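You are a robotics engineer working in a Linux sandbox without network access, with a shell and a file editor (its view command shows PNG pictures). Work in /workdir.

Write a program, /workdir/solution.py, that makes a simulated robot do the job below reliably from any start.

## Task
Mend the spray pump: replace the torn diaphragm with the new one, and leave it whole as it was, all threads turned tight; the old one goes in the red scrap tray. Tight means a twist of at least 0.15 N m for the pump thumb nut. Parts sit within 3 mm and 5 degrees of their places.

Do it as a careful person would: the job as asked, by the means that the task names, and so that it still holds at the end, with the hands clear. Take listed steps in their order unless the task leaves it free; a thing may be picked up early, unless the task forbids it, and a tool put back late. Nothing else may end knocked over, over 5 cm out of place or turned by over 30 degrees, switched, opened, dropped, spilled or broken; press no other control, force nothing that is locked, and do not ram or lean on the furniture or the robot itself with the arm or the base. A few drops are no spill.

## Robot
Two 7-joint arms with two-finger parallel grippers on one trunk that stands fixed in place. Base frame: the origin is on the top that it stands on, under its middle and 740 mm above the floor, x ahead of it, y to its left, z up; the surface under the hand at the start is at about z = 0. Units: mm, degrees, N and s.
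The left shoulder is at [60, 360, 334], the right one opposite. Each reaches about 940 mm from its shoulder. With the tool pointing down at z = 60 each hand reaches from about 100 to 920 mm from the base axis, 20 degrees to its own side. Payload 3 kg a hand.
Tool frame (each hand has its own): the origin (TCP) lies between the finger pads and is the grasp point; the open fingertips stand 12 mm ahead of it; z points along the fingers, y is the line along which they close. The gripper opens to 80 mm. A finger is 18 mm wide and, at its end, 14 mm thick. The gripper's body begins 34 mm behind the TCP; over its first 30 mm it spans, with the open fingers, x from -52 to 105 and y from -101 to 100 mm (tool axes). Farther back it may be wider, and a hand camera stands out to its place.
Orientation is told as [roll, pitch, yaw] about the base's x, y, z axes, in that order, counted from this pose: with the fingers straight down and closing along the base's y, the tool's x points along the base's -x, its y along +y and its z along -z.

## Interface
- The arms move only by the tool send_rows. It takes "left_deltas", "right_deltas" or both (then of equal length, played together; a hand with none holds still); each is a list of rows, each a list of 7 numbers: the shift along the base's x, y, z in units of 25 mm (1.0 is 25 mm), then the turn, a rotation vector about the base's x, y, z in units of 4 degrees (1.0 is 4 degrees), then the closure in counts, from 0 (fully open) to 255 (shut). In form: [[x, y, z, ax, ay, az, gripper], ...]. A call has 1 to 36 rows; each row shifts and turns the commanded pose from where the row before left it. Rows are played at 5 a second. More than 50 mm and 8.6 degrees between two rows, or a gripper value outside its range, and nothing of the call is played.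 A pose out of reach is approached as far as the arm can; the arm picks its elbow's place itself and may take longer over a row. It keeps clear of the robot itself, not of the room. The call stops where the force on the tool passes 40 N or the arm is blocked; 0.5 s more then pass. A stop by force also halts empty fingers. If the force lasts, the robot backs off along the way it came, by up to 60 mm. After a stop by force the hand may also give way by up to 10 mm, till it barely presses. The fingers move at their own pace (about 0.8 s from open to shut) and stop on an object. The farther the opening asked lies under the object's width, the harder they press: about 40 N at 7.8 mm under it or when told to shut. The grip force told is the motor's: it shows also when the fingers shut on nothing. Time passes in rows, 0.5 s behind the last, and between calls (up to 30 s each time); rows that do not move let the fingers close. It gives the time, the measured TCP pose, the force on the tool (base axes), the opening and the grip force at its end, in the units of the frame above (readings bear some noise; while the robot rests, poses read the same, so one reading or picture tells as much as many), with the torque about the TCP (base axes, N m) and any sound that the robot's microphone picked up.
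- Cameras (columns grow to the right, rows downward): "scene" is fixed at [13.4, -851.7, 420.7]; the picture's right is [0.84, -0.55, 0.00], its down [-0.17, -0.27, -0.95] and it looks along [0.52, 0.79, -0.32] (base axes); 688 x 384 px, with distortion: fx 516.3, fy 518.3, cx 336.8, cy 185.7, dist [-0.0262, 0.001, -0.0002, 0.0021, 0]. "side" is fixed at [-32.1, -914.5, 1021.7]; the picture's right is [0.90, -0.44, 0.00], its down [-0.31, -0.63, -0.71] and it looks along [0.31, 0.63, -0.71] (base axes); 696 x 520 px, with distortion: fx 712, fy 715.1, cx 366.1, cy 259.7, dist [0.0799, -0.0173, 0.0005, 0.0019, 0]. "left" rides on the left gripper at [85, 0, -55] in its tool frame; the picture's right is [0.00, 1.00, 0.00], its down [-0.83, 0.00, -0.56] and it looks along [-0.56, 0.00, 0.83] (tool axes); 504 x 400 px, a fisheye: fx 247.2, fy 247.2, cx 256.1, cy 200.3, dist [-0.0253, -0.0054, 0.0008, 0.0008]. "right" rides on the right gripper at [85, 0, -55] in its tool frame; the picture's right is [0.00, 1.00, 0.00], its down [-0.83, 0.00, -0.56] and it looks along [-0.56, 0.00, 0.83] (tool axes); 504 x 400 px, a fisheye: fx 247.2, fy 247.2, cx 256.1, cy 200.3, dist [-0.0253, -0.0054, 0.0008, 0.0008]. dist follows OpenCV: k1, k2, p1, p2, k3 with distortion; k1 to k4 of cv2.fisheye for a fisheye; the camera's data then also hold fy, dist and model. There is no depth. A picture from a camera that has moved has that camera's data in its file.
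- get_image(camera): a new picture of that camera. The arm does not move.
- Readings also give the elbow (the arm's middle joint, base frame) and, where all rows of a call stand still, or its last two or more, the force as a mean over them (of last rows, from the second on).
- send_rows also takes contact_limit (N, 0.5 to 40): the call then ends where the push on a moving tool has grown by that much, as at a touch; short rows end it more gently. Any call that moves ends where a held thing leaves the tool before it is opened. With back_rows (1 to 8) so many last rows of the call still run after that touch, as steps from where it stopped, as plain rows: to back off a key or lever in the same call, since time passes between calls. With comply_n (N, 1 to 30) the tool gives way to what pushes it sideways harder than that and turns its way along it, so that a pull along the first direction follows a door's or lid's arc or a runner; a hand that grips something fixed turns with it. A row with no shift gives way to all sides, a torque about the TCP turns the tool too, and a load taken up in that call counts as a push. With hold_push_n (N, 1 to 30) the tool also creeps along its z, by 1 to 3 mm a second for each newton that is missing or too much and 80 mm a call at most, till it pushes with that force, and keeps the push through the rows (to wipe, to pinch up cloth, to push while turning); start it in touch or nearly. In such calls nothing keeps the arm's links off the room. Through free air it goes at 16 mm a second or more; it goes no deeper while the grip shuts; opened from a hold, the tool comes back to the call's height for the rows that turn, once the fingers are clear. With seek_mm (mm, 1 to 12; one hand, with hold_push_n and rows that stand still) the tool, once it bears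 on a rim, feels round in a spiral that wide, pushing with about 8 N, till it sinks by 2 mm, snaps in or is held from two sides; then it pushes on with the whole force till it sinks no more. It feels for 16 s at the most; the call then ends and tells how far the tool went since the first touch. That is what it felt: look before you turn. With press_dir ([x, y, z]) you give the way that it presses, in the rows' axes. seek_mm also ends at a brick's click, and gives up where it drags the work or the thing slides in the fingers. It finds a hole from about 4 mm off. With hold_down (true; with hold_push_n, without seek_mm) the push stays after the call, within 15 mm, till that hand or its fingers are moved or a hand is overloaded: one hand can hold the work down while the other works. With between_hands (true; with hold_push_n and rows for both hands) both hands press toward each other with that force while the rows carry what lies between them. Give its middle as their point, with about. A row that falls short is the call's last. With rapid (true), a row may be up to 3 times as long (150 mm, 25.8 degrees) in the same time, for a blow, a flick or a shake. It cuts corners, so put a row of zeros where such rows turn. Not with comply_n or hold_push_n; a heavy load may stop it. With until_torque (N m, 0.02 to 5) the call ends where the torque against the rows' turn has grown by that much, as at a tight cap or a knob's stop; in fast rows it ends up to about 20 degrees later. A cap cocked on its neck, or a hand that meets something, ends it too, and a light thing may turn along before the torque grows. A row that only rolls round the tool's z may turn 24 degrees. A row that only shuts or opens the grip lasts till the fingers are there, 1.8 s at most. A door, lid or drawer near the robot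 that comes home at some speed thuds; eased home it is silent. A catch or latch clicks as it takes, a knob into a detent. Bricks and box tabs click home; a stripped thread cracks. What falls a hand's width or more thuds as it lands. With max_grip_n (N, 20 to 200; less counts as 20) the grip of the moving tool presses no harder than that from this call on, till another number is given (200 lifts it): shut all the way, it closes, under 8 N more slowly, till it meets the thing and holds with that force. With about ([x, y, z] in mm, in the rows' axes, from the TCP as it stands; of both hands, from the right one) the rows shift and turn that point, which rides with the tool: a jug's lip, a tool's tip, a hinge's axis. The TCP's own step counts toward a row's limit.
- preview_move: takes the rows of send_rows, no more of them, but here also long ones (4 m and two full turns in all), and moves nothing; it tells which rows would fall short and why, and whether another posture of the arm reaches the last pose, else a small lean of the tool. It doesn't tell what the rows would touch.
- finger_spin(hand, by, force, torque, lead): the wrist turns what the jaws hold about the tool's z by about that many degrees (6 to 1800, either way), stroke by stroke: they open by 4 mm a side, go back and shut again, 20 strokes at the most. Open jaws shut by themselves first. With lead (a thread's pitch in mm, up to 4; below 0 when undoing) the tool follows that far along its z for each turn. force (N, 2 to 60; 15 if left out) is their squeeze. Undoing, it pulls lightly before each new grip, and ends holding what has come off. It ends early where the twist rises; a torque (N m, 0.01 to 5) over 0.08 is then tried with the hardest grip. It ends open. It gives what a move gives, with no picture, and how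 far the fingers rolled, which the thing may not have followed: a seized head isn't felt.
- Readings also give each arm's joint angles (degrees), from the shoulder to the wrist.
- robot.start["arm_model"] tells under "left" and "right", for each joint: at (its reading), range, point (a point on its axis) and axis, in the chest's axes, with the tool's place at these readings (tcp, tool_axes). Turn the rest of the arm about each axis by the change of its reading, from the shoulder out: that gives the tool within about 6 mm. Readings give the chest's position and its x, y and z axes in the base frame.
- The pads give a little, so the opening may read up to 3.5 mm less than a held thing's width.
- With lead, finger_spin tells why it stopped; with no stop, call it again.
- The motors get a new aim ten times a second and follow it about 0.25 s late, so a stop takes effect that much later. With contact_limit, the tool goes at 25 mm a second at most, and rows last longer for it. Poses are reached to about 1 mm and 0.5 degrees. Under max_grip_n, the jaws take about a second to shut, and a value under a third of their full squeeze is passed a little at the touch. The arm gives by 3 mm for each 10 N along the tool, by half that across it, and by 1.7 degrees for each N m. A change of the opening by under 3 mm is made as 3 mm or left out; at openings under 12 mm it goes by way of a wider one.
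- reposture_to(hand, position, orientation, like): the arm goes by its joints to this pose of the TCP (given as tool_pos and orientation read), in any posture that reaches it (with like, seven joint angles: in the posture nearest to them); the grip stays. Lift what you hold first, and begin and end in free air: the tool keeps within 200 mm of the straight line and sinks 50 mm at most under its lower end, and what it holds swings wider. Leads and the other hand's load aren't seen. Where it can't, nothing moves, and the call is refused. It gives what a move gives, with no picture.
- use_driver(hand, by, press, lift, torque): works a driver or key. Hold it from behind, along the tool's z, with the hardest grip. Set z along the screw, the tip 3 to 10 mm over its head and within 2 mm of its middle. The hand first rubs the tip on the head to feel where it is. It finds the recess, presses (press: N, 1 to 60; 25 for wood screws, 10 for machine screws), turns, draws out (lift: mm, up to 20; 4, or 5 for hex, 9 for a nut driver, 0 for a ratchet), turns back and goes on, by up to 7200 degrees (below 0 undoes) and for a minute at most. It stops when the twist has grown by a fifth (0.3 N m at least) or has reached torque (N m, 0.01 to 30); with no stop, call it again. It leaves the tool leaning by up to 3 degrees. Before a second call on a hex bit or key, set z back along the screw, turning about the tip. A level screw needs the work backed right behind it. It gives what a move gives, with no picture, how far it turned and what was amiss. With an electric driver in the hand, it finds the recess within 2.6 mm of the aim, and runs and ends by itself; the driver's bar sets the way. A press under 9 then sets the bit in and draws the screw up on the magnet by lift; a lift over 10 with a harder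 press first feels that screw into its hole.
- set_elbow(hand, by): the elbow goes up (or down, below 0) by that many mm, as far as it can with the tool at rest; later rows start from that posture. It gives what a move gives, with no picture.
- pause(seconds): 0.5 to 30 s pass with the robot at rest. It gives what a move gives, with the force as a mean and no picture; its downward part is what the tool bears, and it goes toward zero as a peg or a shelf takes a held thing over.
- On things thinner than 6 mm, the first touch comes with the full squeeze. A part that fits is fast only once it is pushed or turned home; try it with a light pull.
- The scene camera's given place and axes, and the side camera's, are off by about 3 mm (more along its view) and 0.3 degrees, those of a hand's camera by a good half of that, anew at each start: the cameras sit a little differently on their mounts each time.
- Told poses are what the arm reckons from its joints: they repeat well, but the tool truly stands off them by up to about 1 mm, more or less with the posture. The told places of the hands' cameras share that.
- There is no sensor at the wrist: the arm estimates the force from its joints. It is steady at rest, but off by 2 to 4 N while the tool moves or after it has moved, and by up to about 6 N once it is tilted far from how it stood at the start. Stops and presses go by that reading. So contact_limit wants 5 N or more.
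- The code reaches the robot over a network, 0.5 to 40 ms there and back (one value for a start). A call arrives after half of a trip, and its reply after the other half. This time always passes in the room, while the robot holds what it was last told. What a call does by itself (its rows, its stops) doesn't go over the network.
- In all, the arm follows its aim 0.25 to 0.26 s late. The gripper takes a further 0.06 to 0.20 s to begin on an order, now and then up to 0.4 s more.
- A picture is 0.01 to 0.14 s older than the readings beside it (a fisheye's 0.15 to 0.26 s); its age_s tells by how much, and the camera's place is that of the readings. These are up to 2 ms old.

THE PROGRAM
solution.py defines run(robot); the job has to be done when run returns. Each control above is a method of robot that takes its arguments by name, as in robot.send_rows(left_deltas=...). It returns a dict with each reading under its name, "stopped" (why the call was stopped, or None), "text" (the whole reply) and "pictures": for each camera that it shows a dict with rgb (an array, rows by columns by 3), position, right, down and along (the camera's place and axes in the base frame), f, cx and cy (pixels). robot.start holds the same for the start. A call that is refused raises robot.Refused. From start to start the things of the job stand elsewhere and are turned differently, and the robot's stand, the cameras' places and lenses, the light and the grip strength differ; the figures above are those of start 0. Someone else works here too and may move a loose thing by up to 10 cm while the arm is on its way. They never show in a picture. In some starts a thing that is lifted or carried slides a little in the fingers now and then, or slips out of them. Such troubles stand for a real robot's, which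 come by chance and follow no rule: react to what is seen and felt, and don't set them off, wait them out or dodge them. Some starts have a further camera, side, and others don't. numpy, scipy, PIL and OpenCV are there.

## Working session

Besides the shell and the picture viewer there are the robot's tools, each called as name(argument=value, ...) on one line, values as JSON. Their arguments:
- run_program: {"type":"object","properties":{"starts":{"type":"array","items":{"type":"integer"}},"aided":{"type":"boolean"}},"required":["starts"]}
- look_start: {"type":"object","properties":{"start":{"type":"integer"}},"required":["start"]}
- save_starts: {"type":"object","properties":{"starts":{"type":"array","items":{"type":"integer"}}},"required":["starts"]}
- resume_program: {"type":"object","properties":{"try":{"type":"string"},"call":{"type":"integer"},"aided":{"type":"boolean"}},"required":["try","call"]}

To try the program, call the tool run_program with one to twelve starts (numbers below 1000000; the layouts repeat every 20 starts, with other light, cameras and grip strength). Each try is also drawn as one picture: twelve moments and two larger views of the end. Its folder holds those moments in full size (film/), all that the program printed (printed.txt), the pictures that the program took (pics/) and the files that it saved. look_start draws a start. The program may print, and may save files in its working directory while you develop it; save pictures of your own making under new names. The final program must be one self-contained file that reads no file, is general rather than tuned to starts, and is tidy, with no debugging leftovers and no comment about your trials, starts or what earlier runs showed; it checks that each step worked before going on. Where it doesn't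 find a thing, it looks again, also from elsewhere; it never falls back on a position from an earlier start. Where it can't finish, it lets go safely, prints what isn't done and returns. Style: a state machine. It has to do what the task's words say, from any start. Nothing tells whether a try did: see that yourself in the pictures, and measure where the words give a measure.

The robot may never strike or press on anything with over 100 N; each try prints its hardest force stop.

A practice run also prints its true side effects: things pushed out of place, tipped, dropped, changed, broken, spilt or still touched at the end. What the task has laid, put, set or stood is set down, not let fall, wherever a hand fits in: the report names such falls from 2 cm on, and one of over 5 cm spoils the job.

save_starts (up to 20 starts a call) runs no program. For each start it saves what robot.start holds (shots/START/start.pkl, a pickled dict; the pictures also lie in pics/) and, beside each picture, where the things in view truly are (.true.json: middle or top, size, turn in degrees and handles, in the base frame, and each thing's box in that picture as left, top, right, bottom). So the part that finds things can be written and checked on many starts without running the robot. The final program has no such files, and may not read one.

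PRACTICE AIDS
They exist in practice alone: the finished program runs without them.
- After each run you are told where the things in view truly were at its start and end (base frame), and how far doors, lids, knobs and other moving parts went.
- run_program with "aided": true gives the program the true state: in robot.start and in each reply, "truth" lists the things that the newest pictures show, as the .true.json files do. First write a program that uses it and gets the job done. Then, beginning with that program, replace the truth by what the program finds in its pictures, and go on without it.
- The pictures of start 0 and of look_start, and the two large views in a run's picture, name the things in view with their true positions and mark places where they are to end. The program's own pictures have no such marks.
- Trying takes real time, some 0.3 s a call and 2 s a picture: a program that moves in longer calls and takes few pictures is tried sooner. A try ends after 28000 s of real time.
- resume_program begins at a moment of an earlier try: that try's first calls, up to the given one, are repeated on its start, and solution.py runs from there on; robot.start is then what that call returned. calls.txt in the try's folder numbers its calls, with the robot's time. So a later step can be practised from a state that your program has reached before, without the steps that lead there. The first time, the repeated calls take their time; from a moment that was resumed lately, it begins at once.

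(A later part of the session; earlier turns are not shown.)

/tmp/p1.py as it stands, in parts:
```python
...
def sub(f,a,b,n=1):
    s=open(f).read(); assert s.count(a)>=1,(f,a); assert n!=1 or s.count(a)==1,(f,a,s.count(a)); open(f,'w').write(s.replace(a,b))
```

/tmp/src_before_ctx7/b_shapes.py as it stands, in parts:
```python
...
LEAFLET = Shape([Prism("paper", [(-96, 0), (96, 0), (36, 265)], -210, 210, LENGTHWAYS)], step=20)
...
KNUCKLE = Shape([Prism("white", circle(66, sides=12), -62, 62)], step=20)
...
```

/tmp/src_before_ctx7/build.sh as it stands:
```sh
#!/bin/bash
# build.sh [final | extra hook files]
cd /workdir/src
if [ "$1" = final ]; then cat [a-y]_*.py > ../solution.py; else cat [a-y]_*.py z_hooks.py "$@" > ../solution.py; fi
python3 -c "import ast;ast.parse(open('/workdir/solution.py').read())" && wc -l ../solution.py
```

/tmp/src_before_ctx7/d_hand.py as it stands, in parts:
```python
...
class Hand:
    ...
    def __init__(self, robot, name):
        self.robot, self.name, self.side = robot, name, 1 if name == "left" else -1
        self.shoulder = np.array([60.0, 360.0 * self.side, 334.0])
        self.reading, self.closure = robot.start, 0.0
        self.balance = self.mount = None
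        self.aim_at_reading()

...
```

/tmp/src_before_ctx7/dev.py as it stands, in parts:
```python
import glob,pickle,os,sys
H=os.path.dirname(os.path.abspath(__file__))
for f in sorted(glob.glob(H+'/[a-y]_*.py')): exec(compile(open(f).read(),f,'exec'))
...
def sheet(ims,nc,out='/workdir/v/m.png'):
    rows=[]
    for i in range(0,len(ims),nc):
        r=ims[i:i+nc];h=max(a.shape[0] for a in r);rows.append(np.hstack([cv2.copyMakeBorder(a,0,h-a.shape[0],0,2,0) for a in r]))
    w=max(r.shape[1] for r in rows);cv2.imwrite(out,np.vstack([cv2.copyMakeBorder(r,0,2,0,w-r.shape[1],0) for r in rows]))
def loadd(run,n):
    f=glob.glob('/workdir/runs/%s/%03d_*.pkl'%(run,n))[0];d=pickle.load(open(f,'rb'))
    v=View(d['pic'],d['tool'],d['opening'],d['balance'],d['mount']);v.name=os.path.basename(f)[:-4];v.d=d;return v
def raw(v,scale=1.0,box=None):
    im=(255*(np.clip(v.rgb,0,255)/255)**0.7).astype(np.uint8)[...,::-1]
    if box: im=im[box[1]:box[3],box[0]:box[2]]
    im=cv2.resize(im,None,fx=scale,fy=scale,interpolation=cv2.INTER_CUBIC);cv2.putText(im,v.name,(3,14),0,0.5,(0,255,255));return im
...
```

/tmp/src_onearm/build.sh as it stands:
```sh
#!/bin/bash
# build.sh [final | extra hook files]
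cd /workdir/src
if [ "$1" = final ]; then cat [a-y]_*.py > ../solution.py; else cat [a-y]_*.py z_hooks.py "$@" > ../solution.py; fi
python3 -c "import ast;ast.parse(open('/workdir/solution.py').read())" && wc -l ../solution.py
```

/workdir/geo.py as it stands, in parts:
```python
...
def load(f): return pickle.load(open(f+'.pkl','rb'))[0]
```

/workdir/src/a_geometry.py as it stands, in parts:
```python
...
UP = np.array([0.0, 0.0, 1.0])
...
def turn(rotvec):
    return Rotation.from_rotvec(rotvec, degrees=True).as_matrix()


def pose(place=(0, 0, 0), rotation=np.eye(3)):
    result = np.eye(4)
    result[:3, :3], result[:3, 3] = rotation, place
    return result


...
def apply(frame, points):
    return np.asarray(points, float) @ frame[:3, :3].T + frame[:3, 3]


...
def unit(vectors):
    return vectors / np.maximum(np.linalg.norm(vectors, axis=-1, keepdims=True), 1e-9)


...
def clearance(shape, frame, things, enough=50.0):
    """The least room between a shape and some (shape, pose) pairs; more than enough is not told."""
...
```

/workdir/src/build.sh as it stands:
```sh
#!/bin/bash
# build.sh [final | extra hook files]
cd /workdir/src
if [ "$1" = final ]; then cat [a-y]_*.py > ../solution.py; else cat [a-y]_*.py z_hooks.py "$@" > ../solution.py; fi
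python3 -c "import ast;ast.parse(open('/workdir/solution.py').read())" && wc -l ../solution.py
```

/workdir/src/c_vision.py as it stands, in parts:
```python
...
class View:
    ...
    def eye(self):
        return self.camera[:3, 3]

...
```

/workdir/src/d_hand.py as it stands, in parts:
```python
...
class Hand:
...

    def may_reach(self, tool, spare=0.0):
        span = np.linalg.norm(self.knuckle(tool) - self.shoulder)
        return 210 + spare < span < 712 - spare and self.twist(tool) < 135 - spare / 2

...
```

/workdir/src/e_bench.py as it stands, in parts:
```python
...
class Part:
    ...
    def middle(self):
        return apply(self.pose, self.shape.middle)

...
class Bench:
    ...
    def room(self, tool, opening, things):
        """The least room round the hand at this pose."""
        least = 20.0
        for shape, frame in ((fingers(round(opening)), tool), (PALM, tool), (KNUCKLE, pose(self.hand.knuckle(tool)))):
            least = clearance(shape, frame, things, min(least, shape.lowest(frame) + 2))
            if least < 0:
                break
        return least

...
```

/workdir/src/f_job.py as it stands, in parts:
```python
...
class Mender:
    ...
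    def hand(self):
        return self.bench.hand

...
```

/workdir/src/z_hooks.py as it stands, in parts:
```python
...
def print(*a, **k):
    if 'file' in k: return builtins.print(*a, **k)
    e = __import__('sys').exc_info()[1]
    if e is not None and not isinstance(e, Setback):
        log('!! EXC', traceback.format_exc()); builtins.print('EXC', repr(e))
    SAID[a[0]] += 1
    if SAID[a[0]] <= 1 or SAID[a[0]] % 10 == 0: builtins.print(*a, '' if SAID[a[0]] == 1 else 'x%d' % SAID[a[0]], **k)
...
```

resume_program(try="043_start78", call=205, aided=true)

```text
start 78: the program crashed; ended at 291 s after 2 calls; force stops 0; side effects: dp head is still touched; picture: runs/044_start78/film.png
truly, at the start (base frame, mm): new diaphragm middle [294.0, -245.0, 7.0], turned -70.0 degrees; valve plate middle [230.0, -100.0, 51.0], turned -90.0 degrees; pump head middle [236.0, -100.0, 67.0], turned -90.0 degrees; pump thumb nut middle [230.0, -62.0, 76.0], turned -90.0 degrees; pump thumb nut middle [230.0, -138.0, 76.0], turned -90.0 degrees; torn diaphragm middle [230.0, -100.0, 48.0], turned -90.0 degrees; red scrap tray top [250.0, 280.0, 4.0], turned -90.0 degrees; pump leaflet middle [560.0, -155.0, 133.0], turned -75.0 degrees
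truly, at the end (base frame, mm): new diaphragm middle [294.0, -245.0, 7.0], turned -70.0 degrees; valve plate middle [230.0, -100.0, 51.0], turned -90.0 degrees; pump head middle [332.0, -16.0, 51.0], turned 9.0 degrees; pump thumb nut middle [292.0, 22.0, 14.0], turned -20.0 degrees; pump thumb nut middle [350.0, -181.0, 14.0], turned 89.0 degrees; torn diaphragm middle [230.0, -100.0, 49.0], turned -90.0 degrees; red scrap tray top [250.0, 280.0, 4.0], turned -90.0 degrees; pump leaflet middle [560.0, -155.0, 133.0], turned -75.0 degrees; scrap tray middle [250.0, 280.0, 11.0], turned -90.0 degrees
Traceback (most recent call last):
  File "solution.py", line 1964, in run
    print(h.numbers(h.measured), h.joints, h.reading['left_elbow'], 'kn', h.knuckle(h.measured), [(t['centre'], t['yaw']) for t in tr if 'leaf' in t['name'] or 'sheet' in t['name'] or 'card' in t['name']], h.reading['left_ft_force'])
    ~~~~~^^^^^^^^^^^^^^^^^^^^^^^^^^^^^^^^^^^^^^^^^^^^^^^^^^^^^^^^^^^^^^^^^^^^^^^^^^^^^^^^^^^^^^^^^^^^^^^^^^^^^^^^^^^^^^^^^^^^^^^^^^^^^^^^^^^^^^^^^^^^^^^^^^^^^^^^^^^^^^^^^^^^^^^^^^^^^^^^^^^^^^^^^^^^^^^^^^^^^^^^^^^^^^^^^^^^^^^^^^^^^^^^
  File "solution.py", line 1927, in print
    SAID[a[0]] += 1
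    ~~~~^^^^^^
TypeError: unhashable type: 'numpy.ndarray'
```

```bash
cd /workdir/src; sed -i 's/            print(h.numbers/            log(h.numbers/' x_exp2.txt; ./build.sh x_load.txt x_exp2.txt
```

```text
1964 ../solution.py
```

resume_program(try="043_start78", call=205, aided=true)

```text
start 78: the program ran to its end; ended at 308 s after 46 calls; force stops 0; side effects: none; picture: runs/045_start78/film.png
truly, at the start (base frame, mm): new diaphragm middle [294.0, -245.0, 7.0], turned -70.0 degrees; valve plate middle [230.0, -100.0, 51.0], turned -90.0 degrees; pump head middle [236.0, -100.0, 67.0], turned -90.0 degrees; pump thumb nut middle [230.0, -62.0, 76.0], turned -90.0 degrees; pump thumb nut middle [230.0, -138.0, 76.0], turned -90.0 degrees; torn diaphragm middle [230.0, -100.0, 48.0], turned -90.0 degrees; red scrap tray top [250.0, 280.0, 4.0], turned -90.0 degrees; pump leaflet middle [560.0, -155.0, 133.0], turned -75.0 degrees
truly, at the end (base frame, mm): new diaphragm middle [294.0, -245.0, 7.0], turned -70.0 degrees; valve plate middle [230.0, -100.0, 51.0], turned -90.0 degrees; pump head middle [417.0, 173.0, 10.0], turned 179.0 degrees; pump thumb nut middle [292.0, 22.0, 14.0], turned -20.0 degrees; pump thumb nut middle [350.0, -181.0, 14.0], turned 89.0 degrees; torn diaphragm middle [230.0, -100.0, 49.0], turned -90.0 degrees; red scrap tray top [250.0, 280.0, 4.0], turned -90.0 degrees; scrap tray middle [250.0, 280.0, 11.0], turned -90.0 degrees; pump leaflet middle [571.0, -167.0, 133.0], turned -77.0 degrees
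```

```bash
cd /workdir/runs; cut -c1-260 045_start78/log.txt
```

```text
  290.9 [355.4  -6.2  62.9   4.3 -29.8   0.    8.3] [114.5, 34.7, -55.4, 147.5, -23.0, 2.6, 97.9] [31.2, 132.9, 567.1] kn [216.7  57.9 228. ] [([560.0, -155.0, 133.0], -75.0)] [-2.0, 0.6, -1.0]
  291.7 [355.5  -6.7  79.9   4.6 -29.5   0.    8.4] [116.9, 31.6, -58.3, 148.1, -23.5, 5.4, 96.6] [31.0, 148.0, 580.9] kn [217.4  56.4 245.8] [([560.0, -155.0, 133.0], -75.0)] [-2.5, 1.1, -0.9]
  292.5 [355.5  -5.6  96.2   4.6 -29.5   0.    8.4] [120.2, 28.9, -62.0, 148.9, -24.3, 7.6, 95.9] [29.0, 162.1, 592.0] kn [217.3  57.5 262.1] [([560.0, -155.0, 133.0], -75.0)] [-1.8, 0.2, -2.1]
  293.2 [355.2  -5.5 112.3   4.6 -29.5   0.    8.3] [123.9, 26.3, -66.1, 149.3, -25.3, 9.9, 95.3] [28.2, 177.0, 603.1] kn [217.   57.8 278.1] [([560.0, -155.0, 133.0], -75.0)] [-2.2, 0.6, -1.9]
  293.9 [355.1  -6.2 128.8   4.6 -29.5   0.    8.3] [128.3, 23.7, -70.9, 149.6, -26.4, 12.6, 94.8] [26.9, 191.9, 611.9] kn [217.   57.1 294.7] [([560.0, -155.0, 133.0], -75.0)] [-2.0, 0.6, -1.5]
  294.8 [359.2  11.  129.4   5.  -23.2   0.    6.8] [121.7, 16.3, -67.8, 150.2, -25.8, 15.9, 87.1] [62.8, 219.0, 628.9] kn [235.2  69.5 307.7] [([560.0, -155.0, 133.0], -75.0)] [-1.9, -0.5, -0.7]
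  295.5 [363.9  27.4 128.9   5.5 -16.5   0.    5.8] [112.7, 10.9, -61.8, 150.3, -20.8, 19.7, 76.9] [89.0, 242.0, 637.0] kn [255.9  80.5 318.9] [([560.0, -155.0, 133.0], -75.0)] [-2.3, -1.2, -0.7]
  296.3 [367.4  44.6 128.9   5.8 -10.5   0.    4.2] [105.5, 7.8, -56.9, 150.3, -13.3, 23.5, 65.3] [103.0, 257.0, 640.9] kn [274.9  92.5 328.3] [([560.0, -155.0, 133.0], -75.0)] [-1.2, -1.2, -1.4]
  297.0 [371.7  62.  129.4   6.3  -4.    0.    2.7] [99.7, 6.3, -53.5, 149.4, -4.7, 28.7, 53.1] [111.0, 267.1, 643.0] kn [297.3 103.7 337.5] [([560.0, -155.0, 133.0], -75.0)] [-1.0, -1.1, -0.8]
  297.9 [376.3  78.4 129.4   6.9   2.5  -0.    1.3] [95.2, 6.5, -51.6, 147.6, 3.0, 35.0, 42.2] [117.1, 268.1, 642.1] kn [321.4 113.1 344.7] [([560.0, -155.0, 133.0], -75.0)] [-1.6, 0.1, -0.3]
  298.7 [380.3  95.3 128.9   7.5   9.2  -0.   -0.3] [90.9, 7.9, -50.3, 145.1, 9.4, 42.2, 32.3] [122.0, 263.0, 640.0] kn [346.8 123.3 349.6] [([560.0, -155.0, 133.0], -75.0)] [-1.0, -2.0, -0.8]
  299.6 [384.5 111.7 128.8   7.9  15.6  -0.   -1.7] [86.9, 10.0, -49.5, 142.3, 13.9, 49.5, 24.2] [128.1, 256.0, 635.9] kn [372.5 133.7 352.3] [([560.0, -155.0, 133.0], -75.0)] [-1.0, -0.3, -1.0]
  300.4 [389.5 129.2 128.7   8.2  22.   -0.   -3.2] [82.5, 12.8, -48.7, 139.1, 17.3, 57.1, 16.8] [136.8, 246.0, 630.0] kn [399.4 145.3 352.8] [([560.0, -155.0, 133.0], -75.0)] [0.1, -1.2, -1.3]
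  301.1 [392.8 145.7 129.    8.6  28.6  -0.   -4.6] [78.1, 16.3, -47.7, 135.5, 19.7, 65.0, 10.5] [149.1, 234.1, 622.0] kn [425.7 156.  351.3] [([560.0, -155.0, 133.0], -75.0)] [-1.1, -1.4, -1.5]
  302.0 [396.9 162.9 129.2   9.3  34.9  -0.   -5.9] [74.9, 20.8, -47.9, 131.6, 21.5, 73.0, 4.5] [162.0, 217.8, 610.0] kn [452.2 166.8 347.2] [([560.0, -155.0, 133.0], -75.0)] [-1.2, -0.7, -0.7]
  302.7 [401.3 180.2 129.1   9.7  41.   -0.   -7.6] [70.1, 24.7, -46.4, 127.8, 22.0, 80.2, -0.9] [178.9, 207.8, 596.9] kn [477.9 178.7 340.6] [([560.0, -155.0, 133.0], -75.0)] [-0.9, -2.0, -1.2]
  303.4 [405.9 196.3 128.8  10.2  47.9  -0.   -9.2] [65.0, 29.2, -44.5, 123.1, 22.0, 87.9, -5.9] [199.0, 198.0, 581.1] kn [505.9 189.6 330.2] [([560.0, -155.0, 133.0], -75.0)] [-0.1, -0.8, -1.7]
  304.2 [409.1 213.5 129.   10.4  54.2  -0.  -10.1] [60.3, 33.3, -42.9, 119.1, 21.6, 94.7, -9.9] [220.0, 193.0, 565.0] kn [529.6 203.3 318.6] [([560.0, -155.0, 133.0], -75.0)] [-1.0, -0.4, -1.1]
  304.9 [409.8 213.6 112.5  10.8  54.   -0.  -10.6] [60.7, 36.0, -43.0, 118.7, 23.0, 93.5, -11.5] [224.1, 182.9, 554.0] kn [529.8 201.9 302.4] [([560.0, -155.0, 133.0], -75.0)] [-0.1, -0.8, -0.7]
  305.7   !! stop stopped in row 1 (left hand): the held thing left the tool; the commanded pose is now the measured one [409.7 213.2  96.4] [] [59.7, 38.1, -41.7, 118.2, 24.0, 92.3, -12.1]
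  305.7 [409.7 213.2  96.4  10.9  54.2  -0.  -10.6] [59.7, 38.1, -41.7, 118.2, 24.0, 92.3, -12.1] [229.8, 177.0, 545.0] kn [530.3 201.4 285.9] [([561.0, -156.0, 133.0], -76.0)] [-0.1, -1.5, -0.1]
  306.4 [409.9 213.7  79.8  11.   54.3  -0.  -10.7] [58.6, 40.2, -40.3, 117.6, 25.0, 91.0, -12.7] [237.0, 172.0, 535.0] kn [530.8 201.5 269.1] [([565.0, -160.0, 133.0], -76.0)] [0.0, -1.0, -0.2]
  307.1 [409.4 213.4  62.8  11.   54.4  -0.  -10.7] [57.6, 42.4, -38.9, 117.0, 26.0, 89.8, -13.1] [243.1, 168.1, 524.1] kn [530.6 201.2 251.9] [([569.0, -164.0, 133.0], -77.0)] [-1.6, -0.7, -0.3]
  307.9 [410.  213.   46.   11.1  54.4  -0.  -10.8] [56.6, 44.6, -37.5, 116.1, 26.9, 88.6, -13.5] [250.0, 164.0, 513.1] kn [531.2 200.4 235.1] [([571.0, -167.0, 133.0], -77.0)] [-1.1, -1.1, -0.1]
```

```bash
cd /workdir/src; cat > /tmp/fk.py <<'EOF'
exec(open('/workdir/src/dev.py').read().replace("os.path.dirname(os.path.abspath(__file__))","'/workdir/src'"))
S=pickle.load(open('/workdir/shots/0/start.pkl','rb'))
def fk(name,q):
    M=S['arm_model'][name];P=np.array(M['point'],float)+(0,0,334);A=np.array(M['axis'],float);T=np.eye(4);out=[]
    for k in range(7):
        p,a=apply(T,P[k]),T[:3,:3]@A[k];out.append((p,a))
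        R=turn(A[k]/np.linalg.norm(A[k])*(q[k]-M['at'][k]));T=T@pose(P[k]-R@P[k],R)
    return out,apply(T,np.array(M['tcp'])+(0,0,334))
if __name__=='__main__':
    o,t=fk('left',[59.7, 38.1, -41.7, 118.2, 24.0, 92.3, -12.1]);print(t,o[3],o[4],o[5])
    v=loadd('043_start78',22);L=v.d['leaflet'];print(L,apply(L,LEAFLET.corners))
    c=apply(L,LEAFLET.corners);k=np.linalg.norm(c-o[5][0],axis=1).argmin();d=c[k]-o[5][0];print(d,'along6',d@o[5][1],'along5',d@o[4][1],'third',d@np.cross(o[4][1],o[5][1]))
    print(S['arm_model']['right'])
EOF
python3 /tmp/fk.py
```

```text
[409.96 213.58  96.83] (array([230.25, 177.45, 544.72]), array([0.38, 0.83, 0.41])) (array([525.04, 170.65, 285.32]), array([-0.62, -0.1 ,  0.78])) (array([525.04, 170.65, 285.32]), array([0.07, 0.98, 0.18]))
[[   0.25    0.97    0.01  558.67]
 [  -0.97    0.25   -0.   -153.81]
 [  -0.     -0.01    1.      0.11]
 [   0.      0.      0.      1.  ]] [[ 412.91   25.26    2.25]
 [ 518.63 -381.21    0.61]
 [ 598.71   73.59   -0.38]
 [ 704.43 -332.88   -2.03]
 [ 544.43   58.4   265.41]
 [ 650.15 -348.07  263.77]]
[  19.39 -112.25  -19.9 ] along6 -112.39783982532136 along5 -16.230970171995555 third -21.808273231975452
{'at': [1.05, 0.1, -0.89, 121.7, -0.01, 58.21, 0.23], 'range': [[-164.0, 164.0], [-99.0, 99.0], [-164.0, 164.0], [6.0, 174.0], [-164.0, 164.0], [-33.0, 179.0], [-209.0, 119.0]], 'point': [[60.0, -360.0, 0.0], [60.0, -360.0, 0.0], [60.5, -360.0, 316.0], [143.0, -359.8, 315.9], [512.9, -358.7, 183.7], [512.9, -358.7, 183.7], [600.9, -358.5, 76.7]], 'axis': [[0.0, 0.0, 1.0], [-0.0184, 0.9998, 0.0], [0.0017, 0.0, 1.0], [-0.0029, 1.0, 0.0], [0.8499, 0.0024, -0.5269], [-0.003, 1.0, -0.0002], [-0.0002, -0.0002, -1.0]], 'slides': [False, False, False, False, False, False, False], 'tcp': [600.8, -358.5, -23.3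], 'tool_axes': [[-1.0, 0.001, 0.0002], [0.001, 1.0, -0.0002], [-0.0002, -0.0002, -1.0]]}
```

View /workdir/start0/pics/000_side.png

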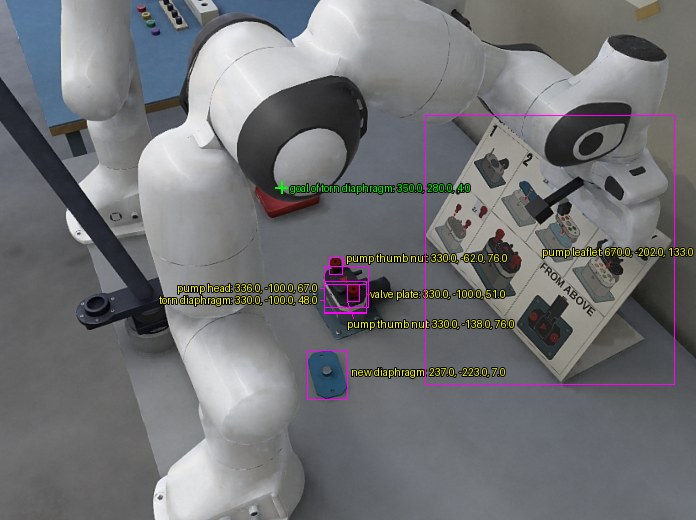

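```bash
cd /workdir/src; cat /tmp/p1.py; cat > /tmp/e1.py <<'EOF'
exec(open('/tmp/p1.py').read())
sub('d_hand.py','''    def may_reach(self, tool, spare=0.0):''','''    def bulge(self, tool):
        """About where the forearm stands out beside the wrist, toward the robot's middle."""
        knuckle = self.knuckle(tool)
        return knuckle + 95 * self.side * unit(np.cross(UP, self.shoulder - knuckle))

    def may_reach(self, tool, spare=0.0):''')
sub('e_bench.py','''        least = 20.0
        for shape''','''        least = 20.0
        if self.leaflet is not None:
            least = clearance(KNUCKLE, pose(self.hand.bulge(tool)), [(LEAFLET, self.leaflet)], least)
        for shape''')
EOF
python3 /tmp/e1.py; cat t5.py; grep -v "touch\|parking" /workdir/runs/043_start67/log.txt | sed -n '/INJECT drop of valve/,$p' | cut -c1-170 | head -50; ls /workdir/runs/043_start67/*.pkl | wc -l
```

```text
import re
def sub(f,a,b,n=1):
    s=open(f).read(); assert s.count(a)>=1,(f,a); assert n!=1 or s.count(a)==1,(f,a,s.count(a)); open(f,'w').write(s.replace(a,b))
from dev import *
import json,time
class Fake:
    class Refused(Exception): pass
    def __init__(s,st): s.start=st
    def preview_move(s,**k): return dict(text='every row is in reach')
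ims=[]
for n in range(20):
    T={}
    for f in glob.glob('/workdir/shots/%d/pics/*.true.json'%n):
        d=json.load(open(f));d=d if isinstance(d,list) else d.get('things',d)
        for t in d: T.setdefault(t['name'],t)
    g=lambda k:level(*T[k].get('centre',T[k].get('top'))[:2],0,T[k]['yaw'])
    h=Hand(Fake(pickle.load(open('/workdir/shots/%d/start.pkl'%n,'rb'))),'left');b=Bench(h)
    b.pump,b.tray,b.leaflet=g('valve plate'),g('red scrap tray'),g('pump leaflet');b.new.pose,b.new.place=g('new diaphragm'),'table'
    for p in b.parts[:-1]: p.pose=b.seat(p)
    h.aim=h.numbers(tool_pose(b.pump[:3,3]+UP*150,-90));t0=time.time();out=[len(b.viewpoints(b.pump[:3,3],140,5))]
    for p in b.parts[:5]:
        tool=(b.usual_grip(p) or [None])[0] if p not in b.nuts else tool_pose(apply(p.pose,p.hold),0)
        if tool is None: out.append('NOGRIP '+p.name);tool=tool_pose(apply(p.pose,p.hold),-90)
        b.held,b.grasp,p.place=p,inverse(tool)@p.pose,'hand';h.aim=h.numbers(shifted(tool,UP*(STUD_TOP+6-p.pose[2,3])));h.reading=dict(h.reading,left_opening=p.width)
        goal=b.parking(wide(p.width)) if p is not b.torn else b.tray_spot(wide(p.width))
        if goal is None: out.append('NONE '+p.name);continue
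        out.append(round(b.route(shifted(goal,UP*25))[0][2,3]-(tool[2,3]+STUD_TOP+6-p.pose[2,3])))
        p.pose,p.place,b.held=goal@b.grasp,'table' if p is not b.torn else 'tray',None
    out.append(h.numbers(goal)[3:6].round())
    out+=[''.join('y' if b.usual_grip(p) is not None else 'N' for p in (b.new,b.valve,b.head,*b.nuts))]
    if b.usual_grip(b.new) is None: r=b.any_grip(b.new);out.append(None if r is None else h.numbers(r[0]).round())
    print(n,out,'%.1fs'%(time.time()-t0))
    im=np.full((300,470,3),200,np.uint8)
    for sh,F in [(STAND,np.eye(4))]+b.things():
        for pr in sh.solids:
            q=apply(F,pr.corners());cv2.fillConvexPoly(im,cv2.convexHull(np.c_[235-q[:,1]/2.1,300-q[:,0]/2.1].astype(np.int32)),dict(red=(0,0,255),black=(30,30,30),white=(255,255,255),blue=(255,100,0),brown=(0,70,120),paper=(180,230,230)).get(pr.colour,(130,110,100)))
    cv2.putText(im,str(n),(5,20),0,0.7,(0,0,0));ims.append(im)
sheet(ims,4)
  392.9 !! INJECT drop of valve plate [251.9 -45.   96.8]
  392.9 !! SETBACK it slipped out of the fingers
  392.9 == regroup valve plate lost 
  395.8 == find valve plate lost 
  405.8   #40 see_unmoved inlet thumb nut False ag 0.04 table [290.   14.6  -0.1] yaw 149.2 tilt 0.0
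  405.8   #40 see_seated valve plate False ag 0.28 lost [-0.3 -0.5  0.8 -0.7 -0.7  0.3]
  405.8   #40 see_level valve plate True ag 0.89 table [268.6  -2.6   2.5] yaw -90.3 tilt 0.9
  405.8   #40 see_anyhow valve plate True ag 0.89 table [268.6  -2.6   2.5] yaw -90.3 tilt 0.9
  405.8   !! truth [([268.0, -3.0, 8.0], -90.0, 3)] | seen [268.6  -2.5   8.5] table
  405.8 == find inlet thumb nut lost 
  423.2   #43 see_unmoved pump head True ag 0.96 table [269.2 105.3   0.4] yaw -90.1 tilt 0.1
  423.2   #43 see_unmoved valve plate True ag 0.93 table [268.6  -2.4   2.4] yaw -90.6 tilt 1.0
  423.2   #43 see_seated inlet thumb nut False ag 0.00 lost [0. 0. 0. 0. 0. 0.]
  423.2   #43 see_anyhow inlet thumb nut True ag 0.31 astray [219.9  59.4   6. ] yaw 38.8 tilt 75.7
  423.2   !! truth [([229.0, 50.0, 9.0], 53.0, 76), ([335.0, -181.0, 14.0], 56.0, 0)] | seen [229.6  50.7   9.3] astray
  441.2   #48 see_unmoved pump head True ag 0.96 table [268.8 105.3   0.2] yaw -90.1 tilt 0.2
  441.2   #48 see_unmoved valve plate True ag 0.94 table [268.4  -2.5   2.6] yaw -90.2 tilt 1.5
  441.2   #48 see_seated inlet thumb nut False ag 0.03 lost [-0.1  1.7  0.3 -1.2 -0.5  0. ]
  441.2   #48 see_anyhow inlet thumb nut True ag 0.39 astray [219.6  59.5   6. ] yaw 77.1 tilt 75.9
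  441.2   !! truth [([229.0, 50.0, 9.0], 53.0, 76), ([335.0, -181.0, 14.0], 56.0, 0)] | seen [229.2  50.7   9.3] astray
  441.2 == set_aside inlet thumb nut astray 
  441.2   any_grip (array([ 234.9,   45.5,   23.9,   16.9,   18.4,   -0. , -222.5]), 21, 'slant', 0)
  448.8   #49 see_unmoved inlet thumb nut True ag 0.95 astray [219.5  59.5   5.6] yaw 76.4 tilt 76.3
  448.8   any_grip (array([ 234.1,   46.3,   23.2,   13.4,   14.8,   -0. , -222.3]), 21, 'slant', 5)
  452.3   #50 see_unmoved inlet thumb nut True ag 0.91 astray [219.2  59.7   5.7] yaw 75.1 tilt 76.8
  452.3   any_grip (array([ 233.7,   46.3,   23.2,   13.5,   14.7,   -0. , -222.6]), 21, 'slant', 5)
  460.6   #51 grasp True ag 0.98 [-11.6  -0.1  23. ] up [ 47.4   0.5 -32.2] yaw 38.2 op 19.4
  464.8 !! INJECT drop of inlet thumb nut [233.4  46.   86.6]
  464.8 !! SETBACK it slipped out of the fingers
  464.8 == regroup inlet thumb nut lost 
  468.0 == find inlet thumb nut lost 
  484.0   #54 see_unmoved pump head True ag 0.96 table [268.5 105.1   0.5] yaw -90.1 tilt 0.1
  484.0   #54 see_unmoved valve plate True ag 0.86 table [268.   -2.5   2.5] yaw -90.2 tilt 0.5
  484.0   #54 see_seated inlet thumb nut False ag 0.04 lost [ 0.3 -0.  -0.1  0.   0.  -0. ]
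  484.0   #54 see_anyhow inlet thumb nut True ag 0.33 astray [220.   58.7   6.3] yaw 68.4 tilt 74.2
  484.0   !! truth [([230.0, 50.0, 9.0], 53.0, 76), ([335.0, -181.0, 14.0], 56.0, 0)] | seen [229.6  49.9   9.9] astray
  484.0   !! unwind [-53.0, 53.1, 106.2, 160.5, -62.0, 60.8, -111.7]
  495.1   swing left [224.   50.2 300. ] [61.7, -33.4, 0.6, 155.8, 0.1, 57.8, -45.0]
  495.1 == set_aside inlet thumb nut astray 
  495.1   any_grip (array([ 234.4,   45.5,   24.7,   13.5,   14.8,   -0. , -222.4]), 21, 'slant', 0)
  502.2   #55 see_unmoved inlet thumb nut True ag 0.89 astray [219.8  58.6   6.2] yaw 65.5 tilt 76.3
  502.2   any_grip (array([ 235.1,   44.5,   23.9,   16.9,   18.4,   -0. , -222.6]), 21, 'slant', 0)
  505.7   #56 see_unmoved inlet thumb nut True ag 0.95 astray [219.8  58.7   6. ] yaw 65.5 tilt 76.7
  505.7   any_grip (array([ 234.4,   45.4,   23.5,   13.4,   14.8,   -0. , -222.2]), 21, 'slant', 5)
  509.1   #57 see_unmoved inlet thumb nut True ag 0.90 astray [219.8  58.9   6.2] yaw 65.0 tilt 76.8
  509.1   any_grip (array([ 235.2,   44.8,   23.8,   16.9,   18.4,   -0. , -222.5]), 21, 'slant', 0)
  512.6   #58 see_unmoved inlet thumb nut True ag 0.95 astray [219.7  58.7   6. ] yaw 65.1 tilt 76.8
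  512.6   any_grip (array([ 234.3,   45.4,   23.5,   13.4,   14.8,   -0. , -222.2]), 21, 'slant', 5)
  516.1   #59 see_unmoved inlet thumb nut True ag 0.92 astray [219.7  58.7   6.1] yaw 64.9 tilt 76.9
  523.4   #60 grasp True ag 0.98 [-13.    0.2  22.7] up [ 47.7  -0.3 -31.7] yaw 52.4 op 19.4
190
```

```bash
cd /workdir/src; python3 t5.py; grep -v "touch\|parking" /workdir/runs/043_start67/log.txt | tail -n +1 | awk '/INJECT drop of valve/{c++} c>=2' | cut -c1-170 | head -36
```

```text
0 [5, 17, 4, 3, 2, 1, array([ 0., -0.,  0.]), 'yyyyy'] 2.0s
1 [5, 0, 5, 3, 0, 1, array([ 0., -0.,  0.]), 'yyyyy'] 2.6s
2 [5, 16, 3, 2, 0, 1, array([-0.,  6.,  0.]), 'yyyyy'] 2.0s
3 [5, 0, 4, 0, 4, 1, array([10., 15., -0.]), 'yyyyy'] 3.2s
4 [5, 0, 3, 6, 4, 1, array([ 3.,  5., -0.]), 'yyyyy'] 3.5s
5 [5, 0, 0, 2, 4, 1, array([ 0., -0.,  0.]), 'yyyyy'] 2.4s
6 [5, 0, 3, 0, 4, 1, array([ 0., -0.,  0.]), 'yyyyy'] 2.1s
7 [5, 0, 0, 0, 4, 1, array([ 7., 17., -0.]), 'yyyyy'] 4.2s
8 [5, 0, 3, 3, 2, 1, array([ 0., -0.,  0.]), 'Nyyyy', array([ 245., -441.,   21.,  -18.,   18.,    0., -135.])] 2.0s
9 [5, 0, 0, 0, 4, 1, array([ 7., 17., -0.]), 'yyyyy'] 3.6s
10 [5, 17, 4, 3, 2, 1, array([ 0., -0.,  0.]), 'yyyyy'] 1.7s
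11 [5, 0, 3, 3, 0, 1, array([10., 15., -0.]), 'yyyyy'] 2.2s
12 [5, 0, 0, 0, 2, 1, array([ 7., 17., -0.]), 'Nyyyy', array([ 207., -278.,   19.,   -8.,   13.,    0., -150.])] 4.5s
13 [5, 0, 3, 35, 2, 1, array([ 3.,  5., -0.]), 'Nyyyy', array([ 164., -236.,   21.,    0.,   25.,   -0., -180.])] 2.5s
14 [5, 0, 3, 0, 4, 1, array([ 7., 17., -0.]), 'yyyyy'] 2.4s
15 [5, 0, 0, 0, 4, 1, array([ 7., 17., -0.]), 'yyyyy'] 3.3s
16 [5, 0, 3, 0, 2, 1, array([ 3.,  5., -0.]), 'yyyyy'] 2.5s
17 [5, 0, 4, 0, 4, 1, array([ 0., -0.,  0.]), 'yyyyy'] 2.6s
18 [5, 0, 0, 2, 0, 1, array([ 7., 17., -0.]), 'yyyyy'] 2.8s
19 [5, 0, 0, 3, 2, 1, array([ 2., 18., -0.]), 'yyyyy'] 1.6s
  561.6 !! INJECT drop of valve plate [ 230.1 -100.    97.8]
  561.6 !! SETBACK it slipped out of the fingers
  561.6 == regroup valve plate lost 
  564.5 == find valve plate lost 
  575.1   #68 see_seated valve plate False ag 0.20 lost [-0.2 -0.4 -0.8 -1.   0.4  0.1]
  575.1   #68 see_anyhow valve plate True ag 0.75 astray [276.4 -38.2  24.6] yaw -85.1 tilt 35.4
  575.1   !! truth [([279.0, -36.0, 29.0], -85.0, 35)] | seen [279.4 -36.4  29.5] astray
  593.9   #73 see_seated valve plate False ag 0.29 lost [ 0.1 -0.3 -0.2  2.6  1.3 -0.3]
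  593.9   #73 see_anyhow valve plate True ag 0.70 astray [276.3 -37.8  24.8] yaw -85.1 tilt 35.3
  593.9   !! truth [([279.0, -36.0, 29.0], -85.0, 35)] | seen [279.2 -36.   29.7] astray
  593.9 == set_aside valve plate astray 
  593.9   any_grip (array([283.5, -34.2,  36.9, -12.9,  30.5,   0. , -91.2]), 54, 'slant', 0)
  603.8   #74 see_unmoved valve plate True ag 0.95 astray [276.3 -38.   24.5] yaw -84.9 tilt 35.5
  603.8   any_grip (array([283.5, -35.1,  36.6,  -7.7,  30.5,   0. , -92.6]), 54, 'slant', 0)
  607.1   #75 see_unmoved valve plate True ag 0.94 astray [276.6 -37.9  24.6] yaw -85.1 tilt 35.2
  607.1   any_grip (array([283.8, -35.1,  36.8,  -7.7,  30.3,   0. , -92.6]), 54, 'slant', 0)
  615.8 !! INJECT drop of valve plate [283.6 -34.9  51.7]
  615.8 !! SETBACK it slipped out of the fingers
  615.8 == regroup valve plate lost 
  620.4 == find valve plate lost 
  633.1   #78 see_seated valve plate False ag 0.29 lost [ 0.1 -0.4 -0.3  2.5  0.5  0.2]
  633.1   #78 see_anyhow valve plate True ag 0.70 astray [276.1 -37.6  24.5] yaw -85.2 tilt 35.3
  633.1   !! truth [([279.0, -36.0, 29.0], -85.0, 35)] | seen [279.1 -35.9  29.4] astray
  633.1 == set_aside valve plate astray 
  633.1   any_grip (array([283.5, -34.8,  36.7,  -7.7,  30.6,   0. , -92.6]), 54, 'slant', 0)
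  642.6   #79 see_unmoved valve plate True ag 0.97 astray [276.5 -37.4  24.6] yaw -85.1 tilt 35.5
  642.6   any_grip (array([283.8, -34.6,  36.7,  -7.7,  30.7,   0. , -92.5]), 54, 'slant', 0)
  651.5   #80 grasp True ag 0.91 [-1.1  0.  14.6] up [ 10.    0.2 -56.4] yaw 0.3 op 53.2
  657.1 !! INJECT drop of valve plate [ 288.6 -182.5   79.8]
  657.1 !! SETBACK it slipped out of the fingers
  657.1 == regroup valve plate lost 
  660.7 == find valve plate lost 
  671.0   #83 see_unmoved outlet thumb nut True ag 0.87 table [ 335.  -180.8    0.5] yaw 177.9 tilt 0.0
  671.0   #83 see_seated valve plate False ag 0.27 lost [ 0.6 -0.5 -1.7  0.4 -5.3 -0.4]
  671.0   #83 see_anyhow valve plate True ag 0.66 astray [ 289.2 -144.8   21.6] yaw -84.4 tilt 24.4
  671.0   !! truth [([289.0, -147.0, 26.0], -84.0, 24)] | seen [ 289.2 -147.3   27. ] astray
```

```bash
cd /workdir/src; grep -v "touch\|parking" /workdir/runs/043_start67/log.txt | awk '$1>=671' | cut -c1-170 | head -24; cat > /tmp/a.py <<'EOF'
import sys;sys.path.insert(0,'/workdir/src')
from dev import *
vs=[loadd('043_start67',n) for n in (81,82,83)]
sheet([raw(v,1.0) for v in vs],3)
EOF
python3 /tmp/a.py; sed 's/95 \* self.side/0 * self.side/' -i d_hand.py; python3 t5.py | grep Ny; sed 's/ 0 \* self.side/ 95 * self.side/' -i d_hand.py; grep -n "95 \*" d_hand.py
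```

```text
  671.0   #83 see_unmoved outlet thumb nut True ag 0.87 table [ 335.  -180.8    0.5] yaw 177.9 tilt 0.0
  671.0   #83 see_seated valve plate False ag 0.27 lost [ 0.6 -0.5 -1.7  0.4 -5.3 -0.4]
  671.0   #83 see_anyhow valve plate True ag 0.66 astray [ 289.2 -144.8   21.6] yaw -84.4 tilt 24.4
  671.0   !! truth [([289.0, -147.0, 26.0], -84.0, 24)] | seen [ 289.2 -147.3   27. ] astray
  671.0 == set_aside valve plate astray 
  671.0   any_grip None
  671.0 !! SETBACK there was no way to take hold of it
  671.0 == regroup valve plate astray 
  682.4   swing left [380 680 420] [-45.7, -19.2, 0.6, 126.1, 0.2, 73.4, -45.3]
  685.7   swing right [330 -60 380] [46.8, -27.2, 1.1, 138.9, 0.6, 68.5, -45.4]
  685.7 == calibrate_other   !! RIGHT
  699.6 == find valve plate lost !! RIGHT
  714.8   #91 see_unmoved outlet thumb nut True ag 0.83 table [ 334.2 -181.     0.4] yaw 177.6 tilt 0.0
  714.8   #91 see_seated valve plate False ag 0.33 lost [ 0.3  1.1 -3.7 14.5 -1.4  0.5]
  714.8   #91 see_anyhow valve plate True ag 0.69 astray [ 288.5 -144.9   21.5] yaw -84.4 tilt 24.2
  714.8   !! truth [([289.0, -147.0, 26.0], -84.0, 24)] | seen [ 288.5 -147.3   27. ] astray
  714.8 == set_aside valve plate astray !! RIGHT
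  714.8   any_grip None
  714.8   !! shove None
  714.8 !! SETBACK there was no way to take hold of it
  714.8 == regroup valve plate astray !! RIGHT
  725.3   swing right [ 380 -680  420] [-46.1, -19.4, 1.0, 126.2, 0.2, 73.1, -45.2]
  728.6   swing left [330  60 380] [46.7, -27.3, 1.3, 138.9, 0.4, 68.5, -45.4]
  728.6 == find valve plate lost 
8 [5, 0, 3, 3, 2, 1, array([ 0., -0.,  0.]), 'Nyyyy', array([ 245., -441.,   21.,  -18.,   18.,    0., -135.])] 2.1s
12 [5, 0, 0, 0, 2, 1, array([ 7., 17., -0.]), 'Nyyyy', array([ 207., -278.,   19.,   -8.,   13.,    0., -150.])] 4.8s
13 [5, 0, 3, 35, 2, 1, array([ 3.,  5., -0.]), 'Nyyyy', array([ 164., -236.,   21.,    0.,   25.,   -0., -180.])] 2.8s
97:        return knuckle + 95 * self.side * unit(np.cross(UP, self.shoulder - knuckle))
```

View /workdir/v/m.png

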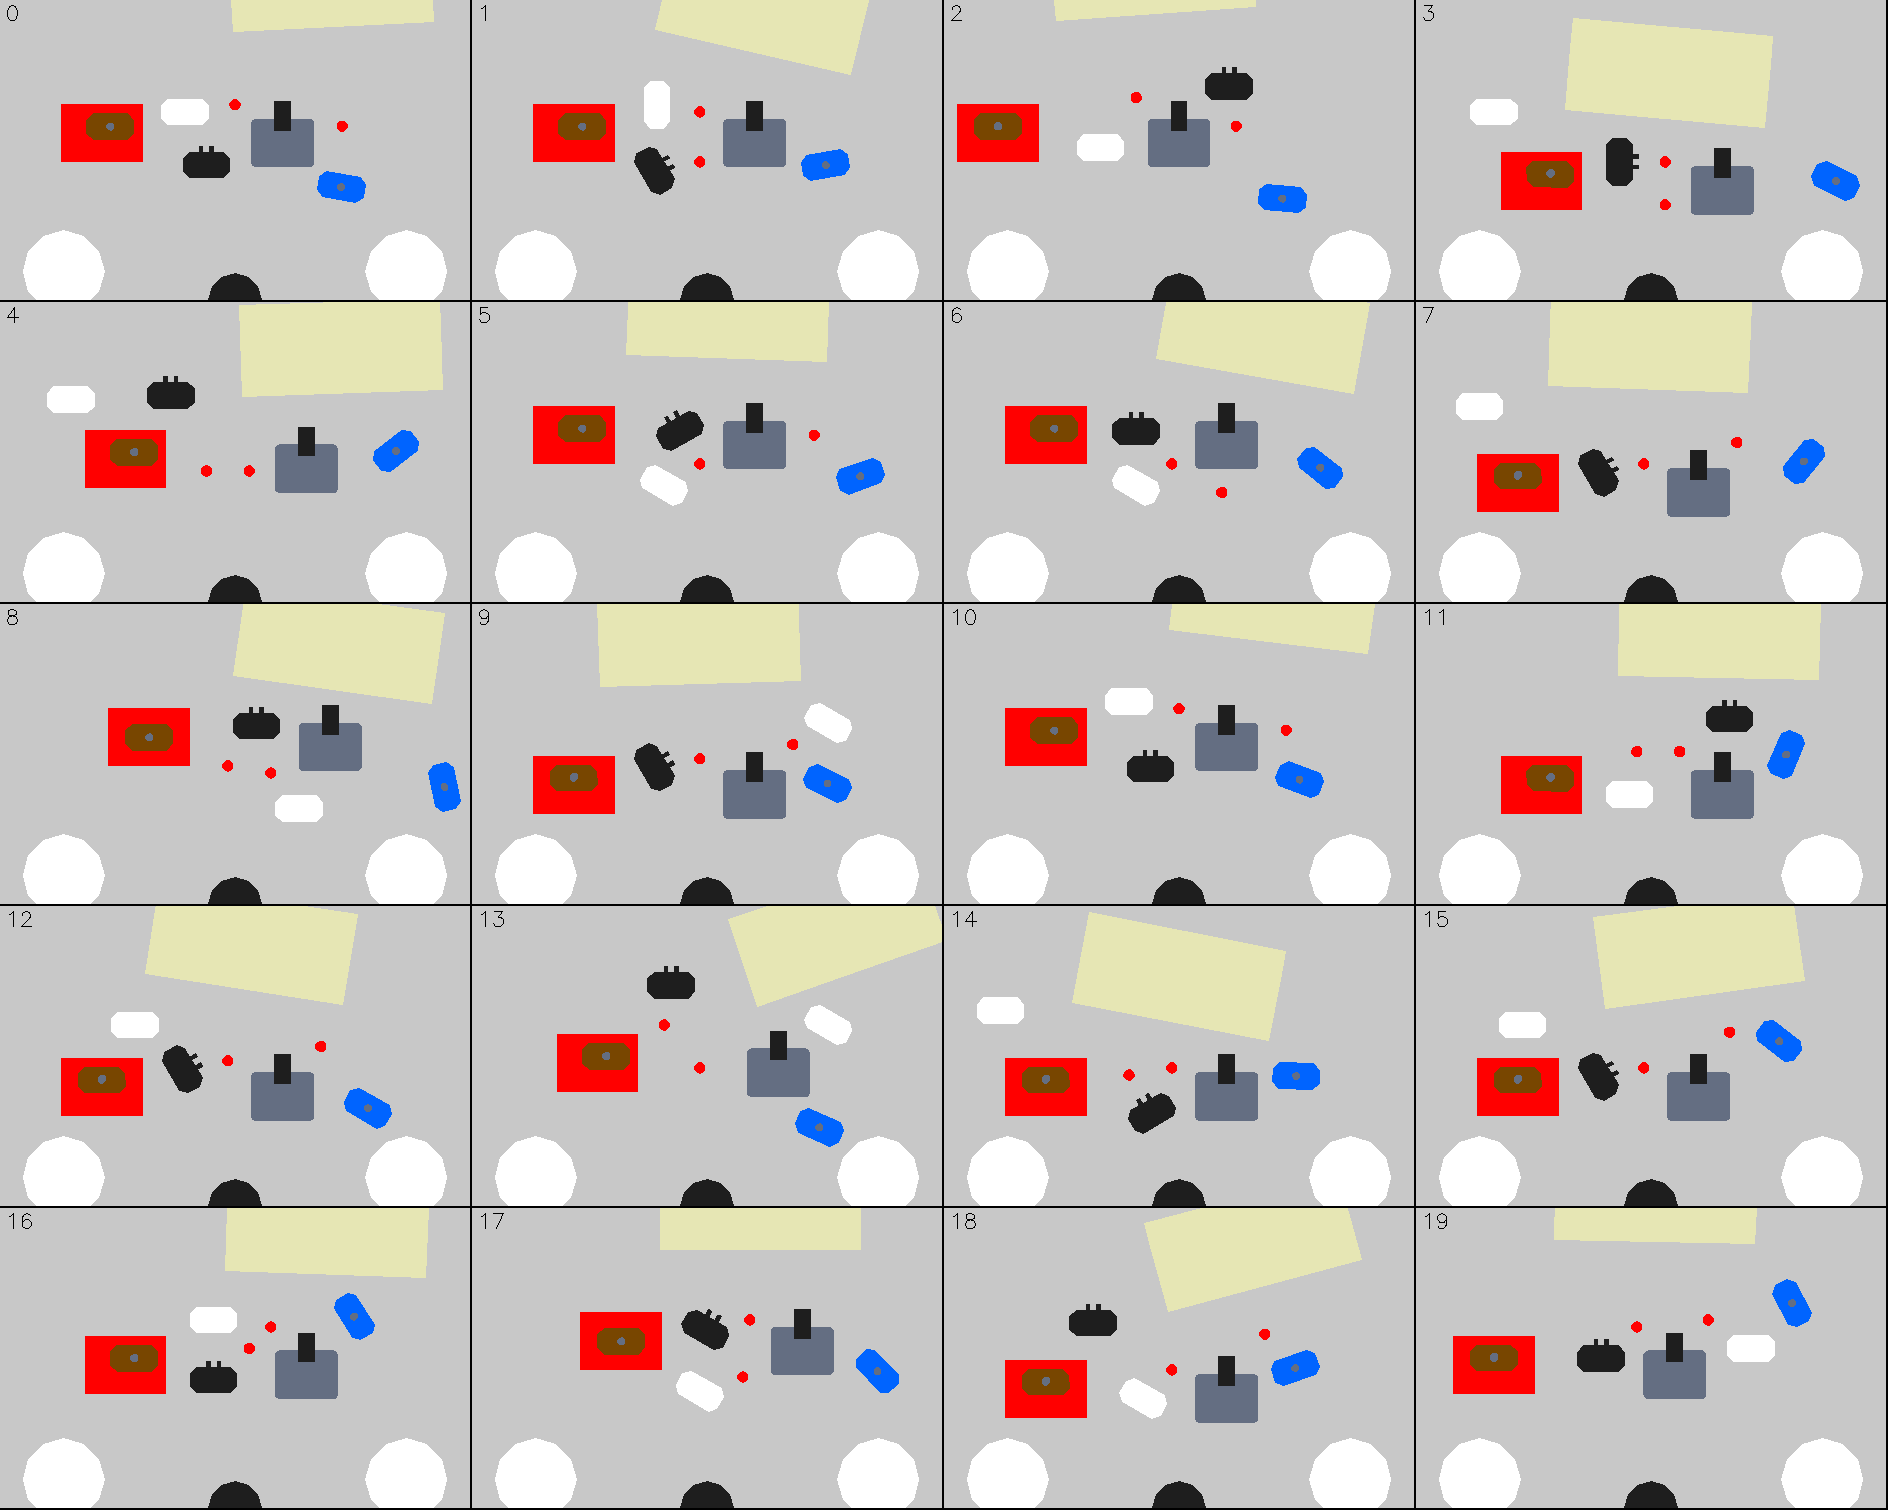

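```bash
cd /workdir/src; python3 /tmp/a.py
```

```text
(no output)
```

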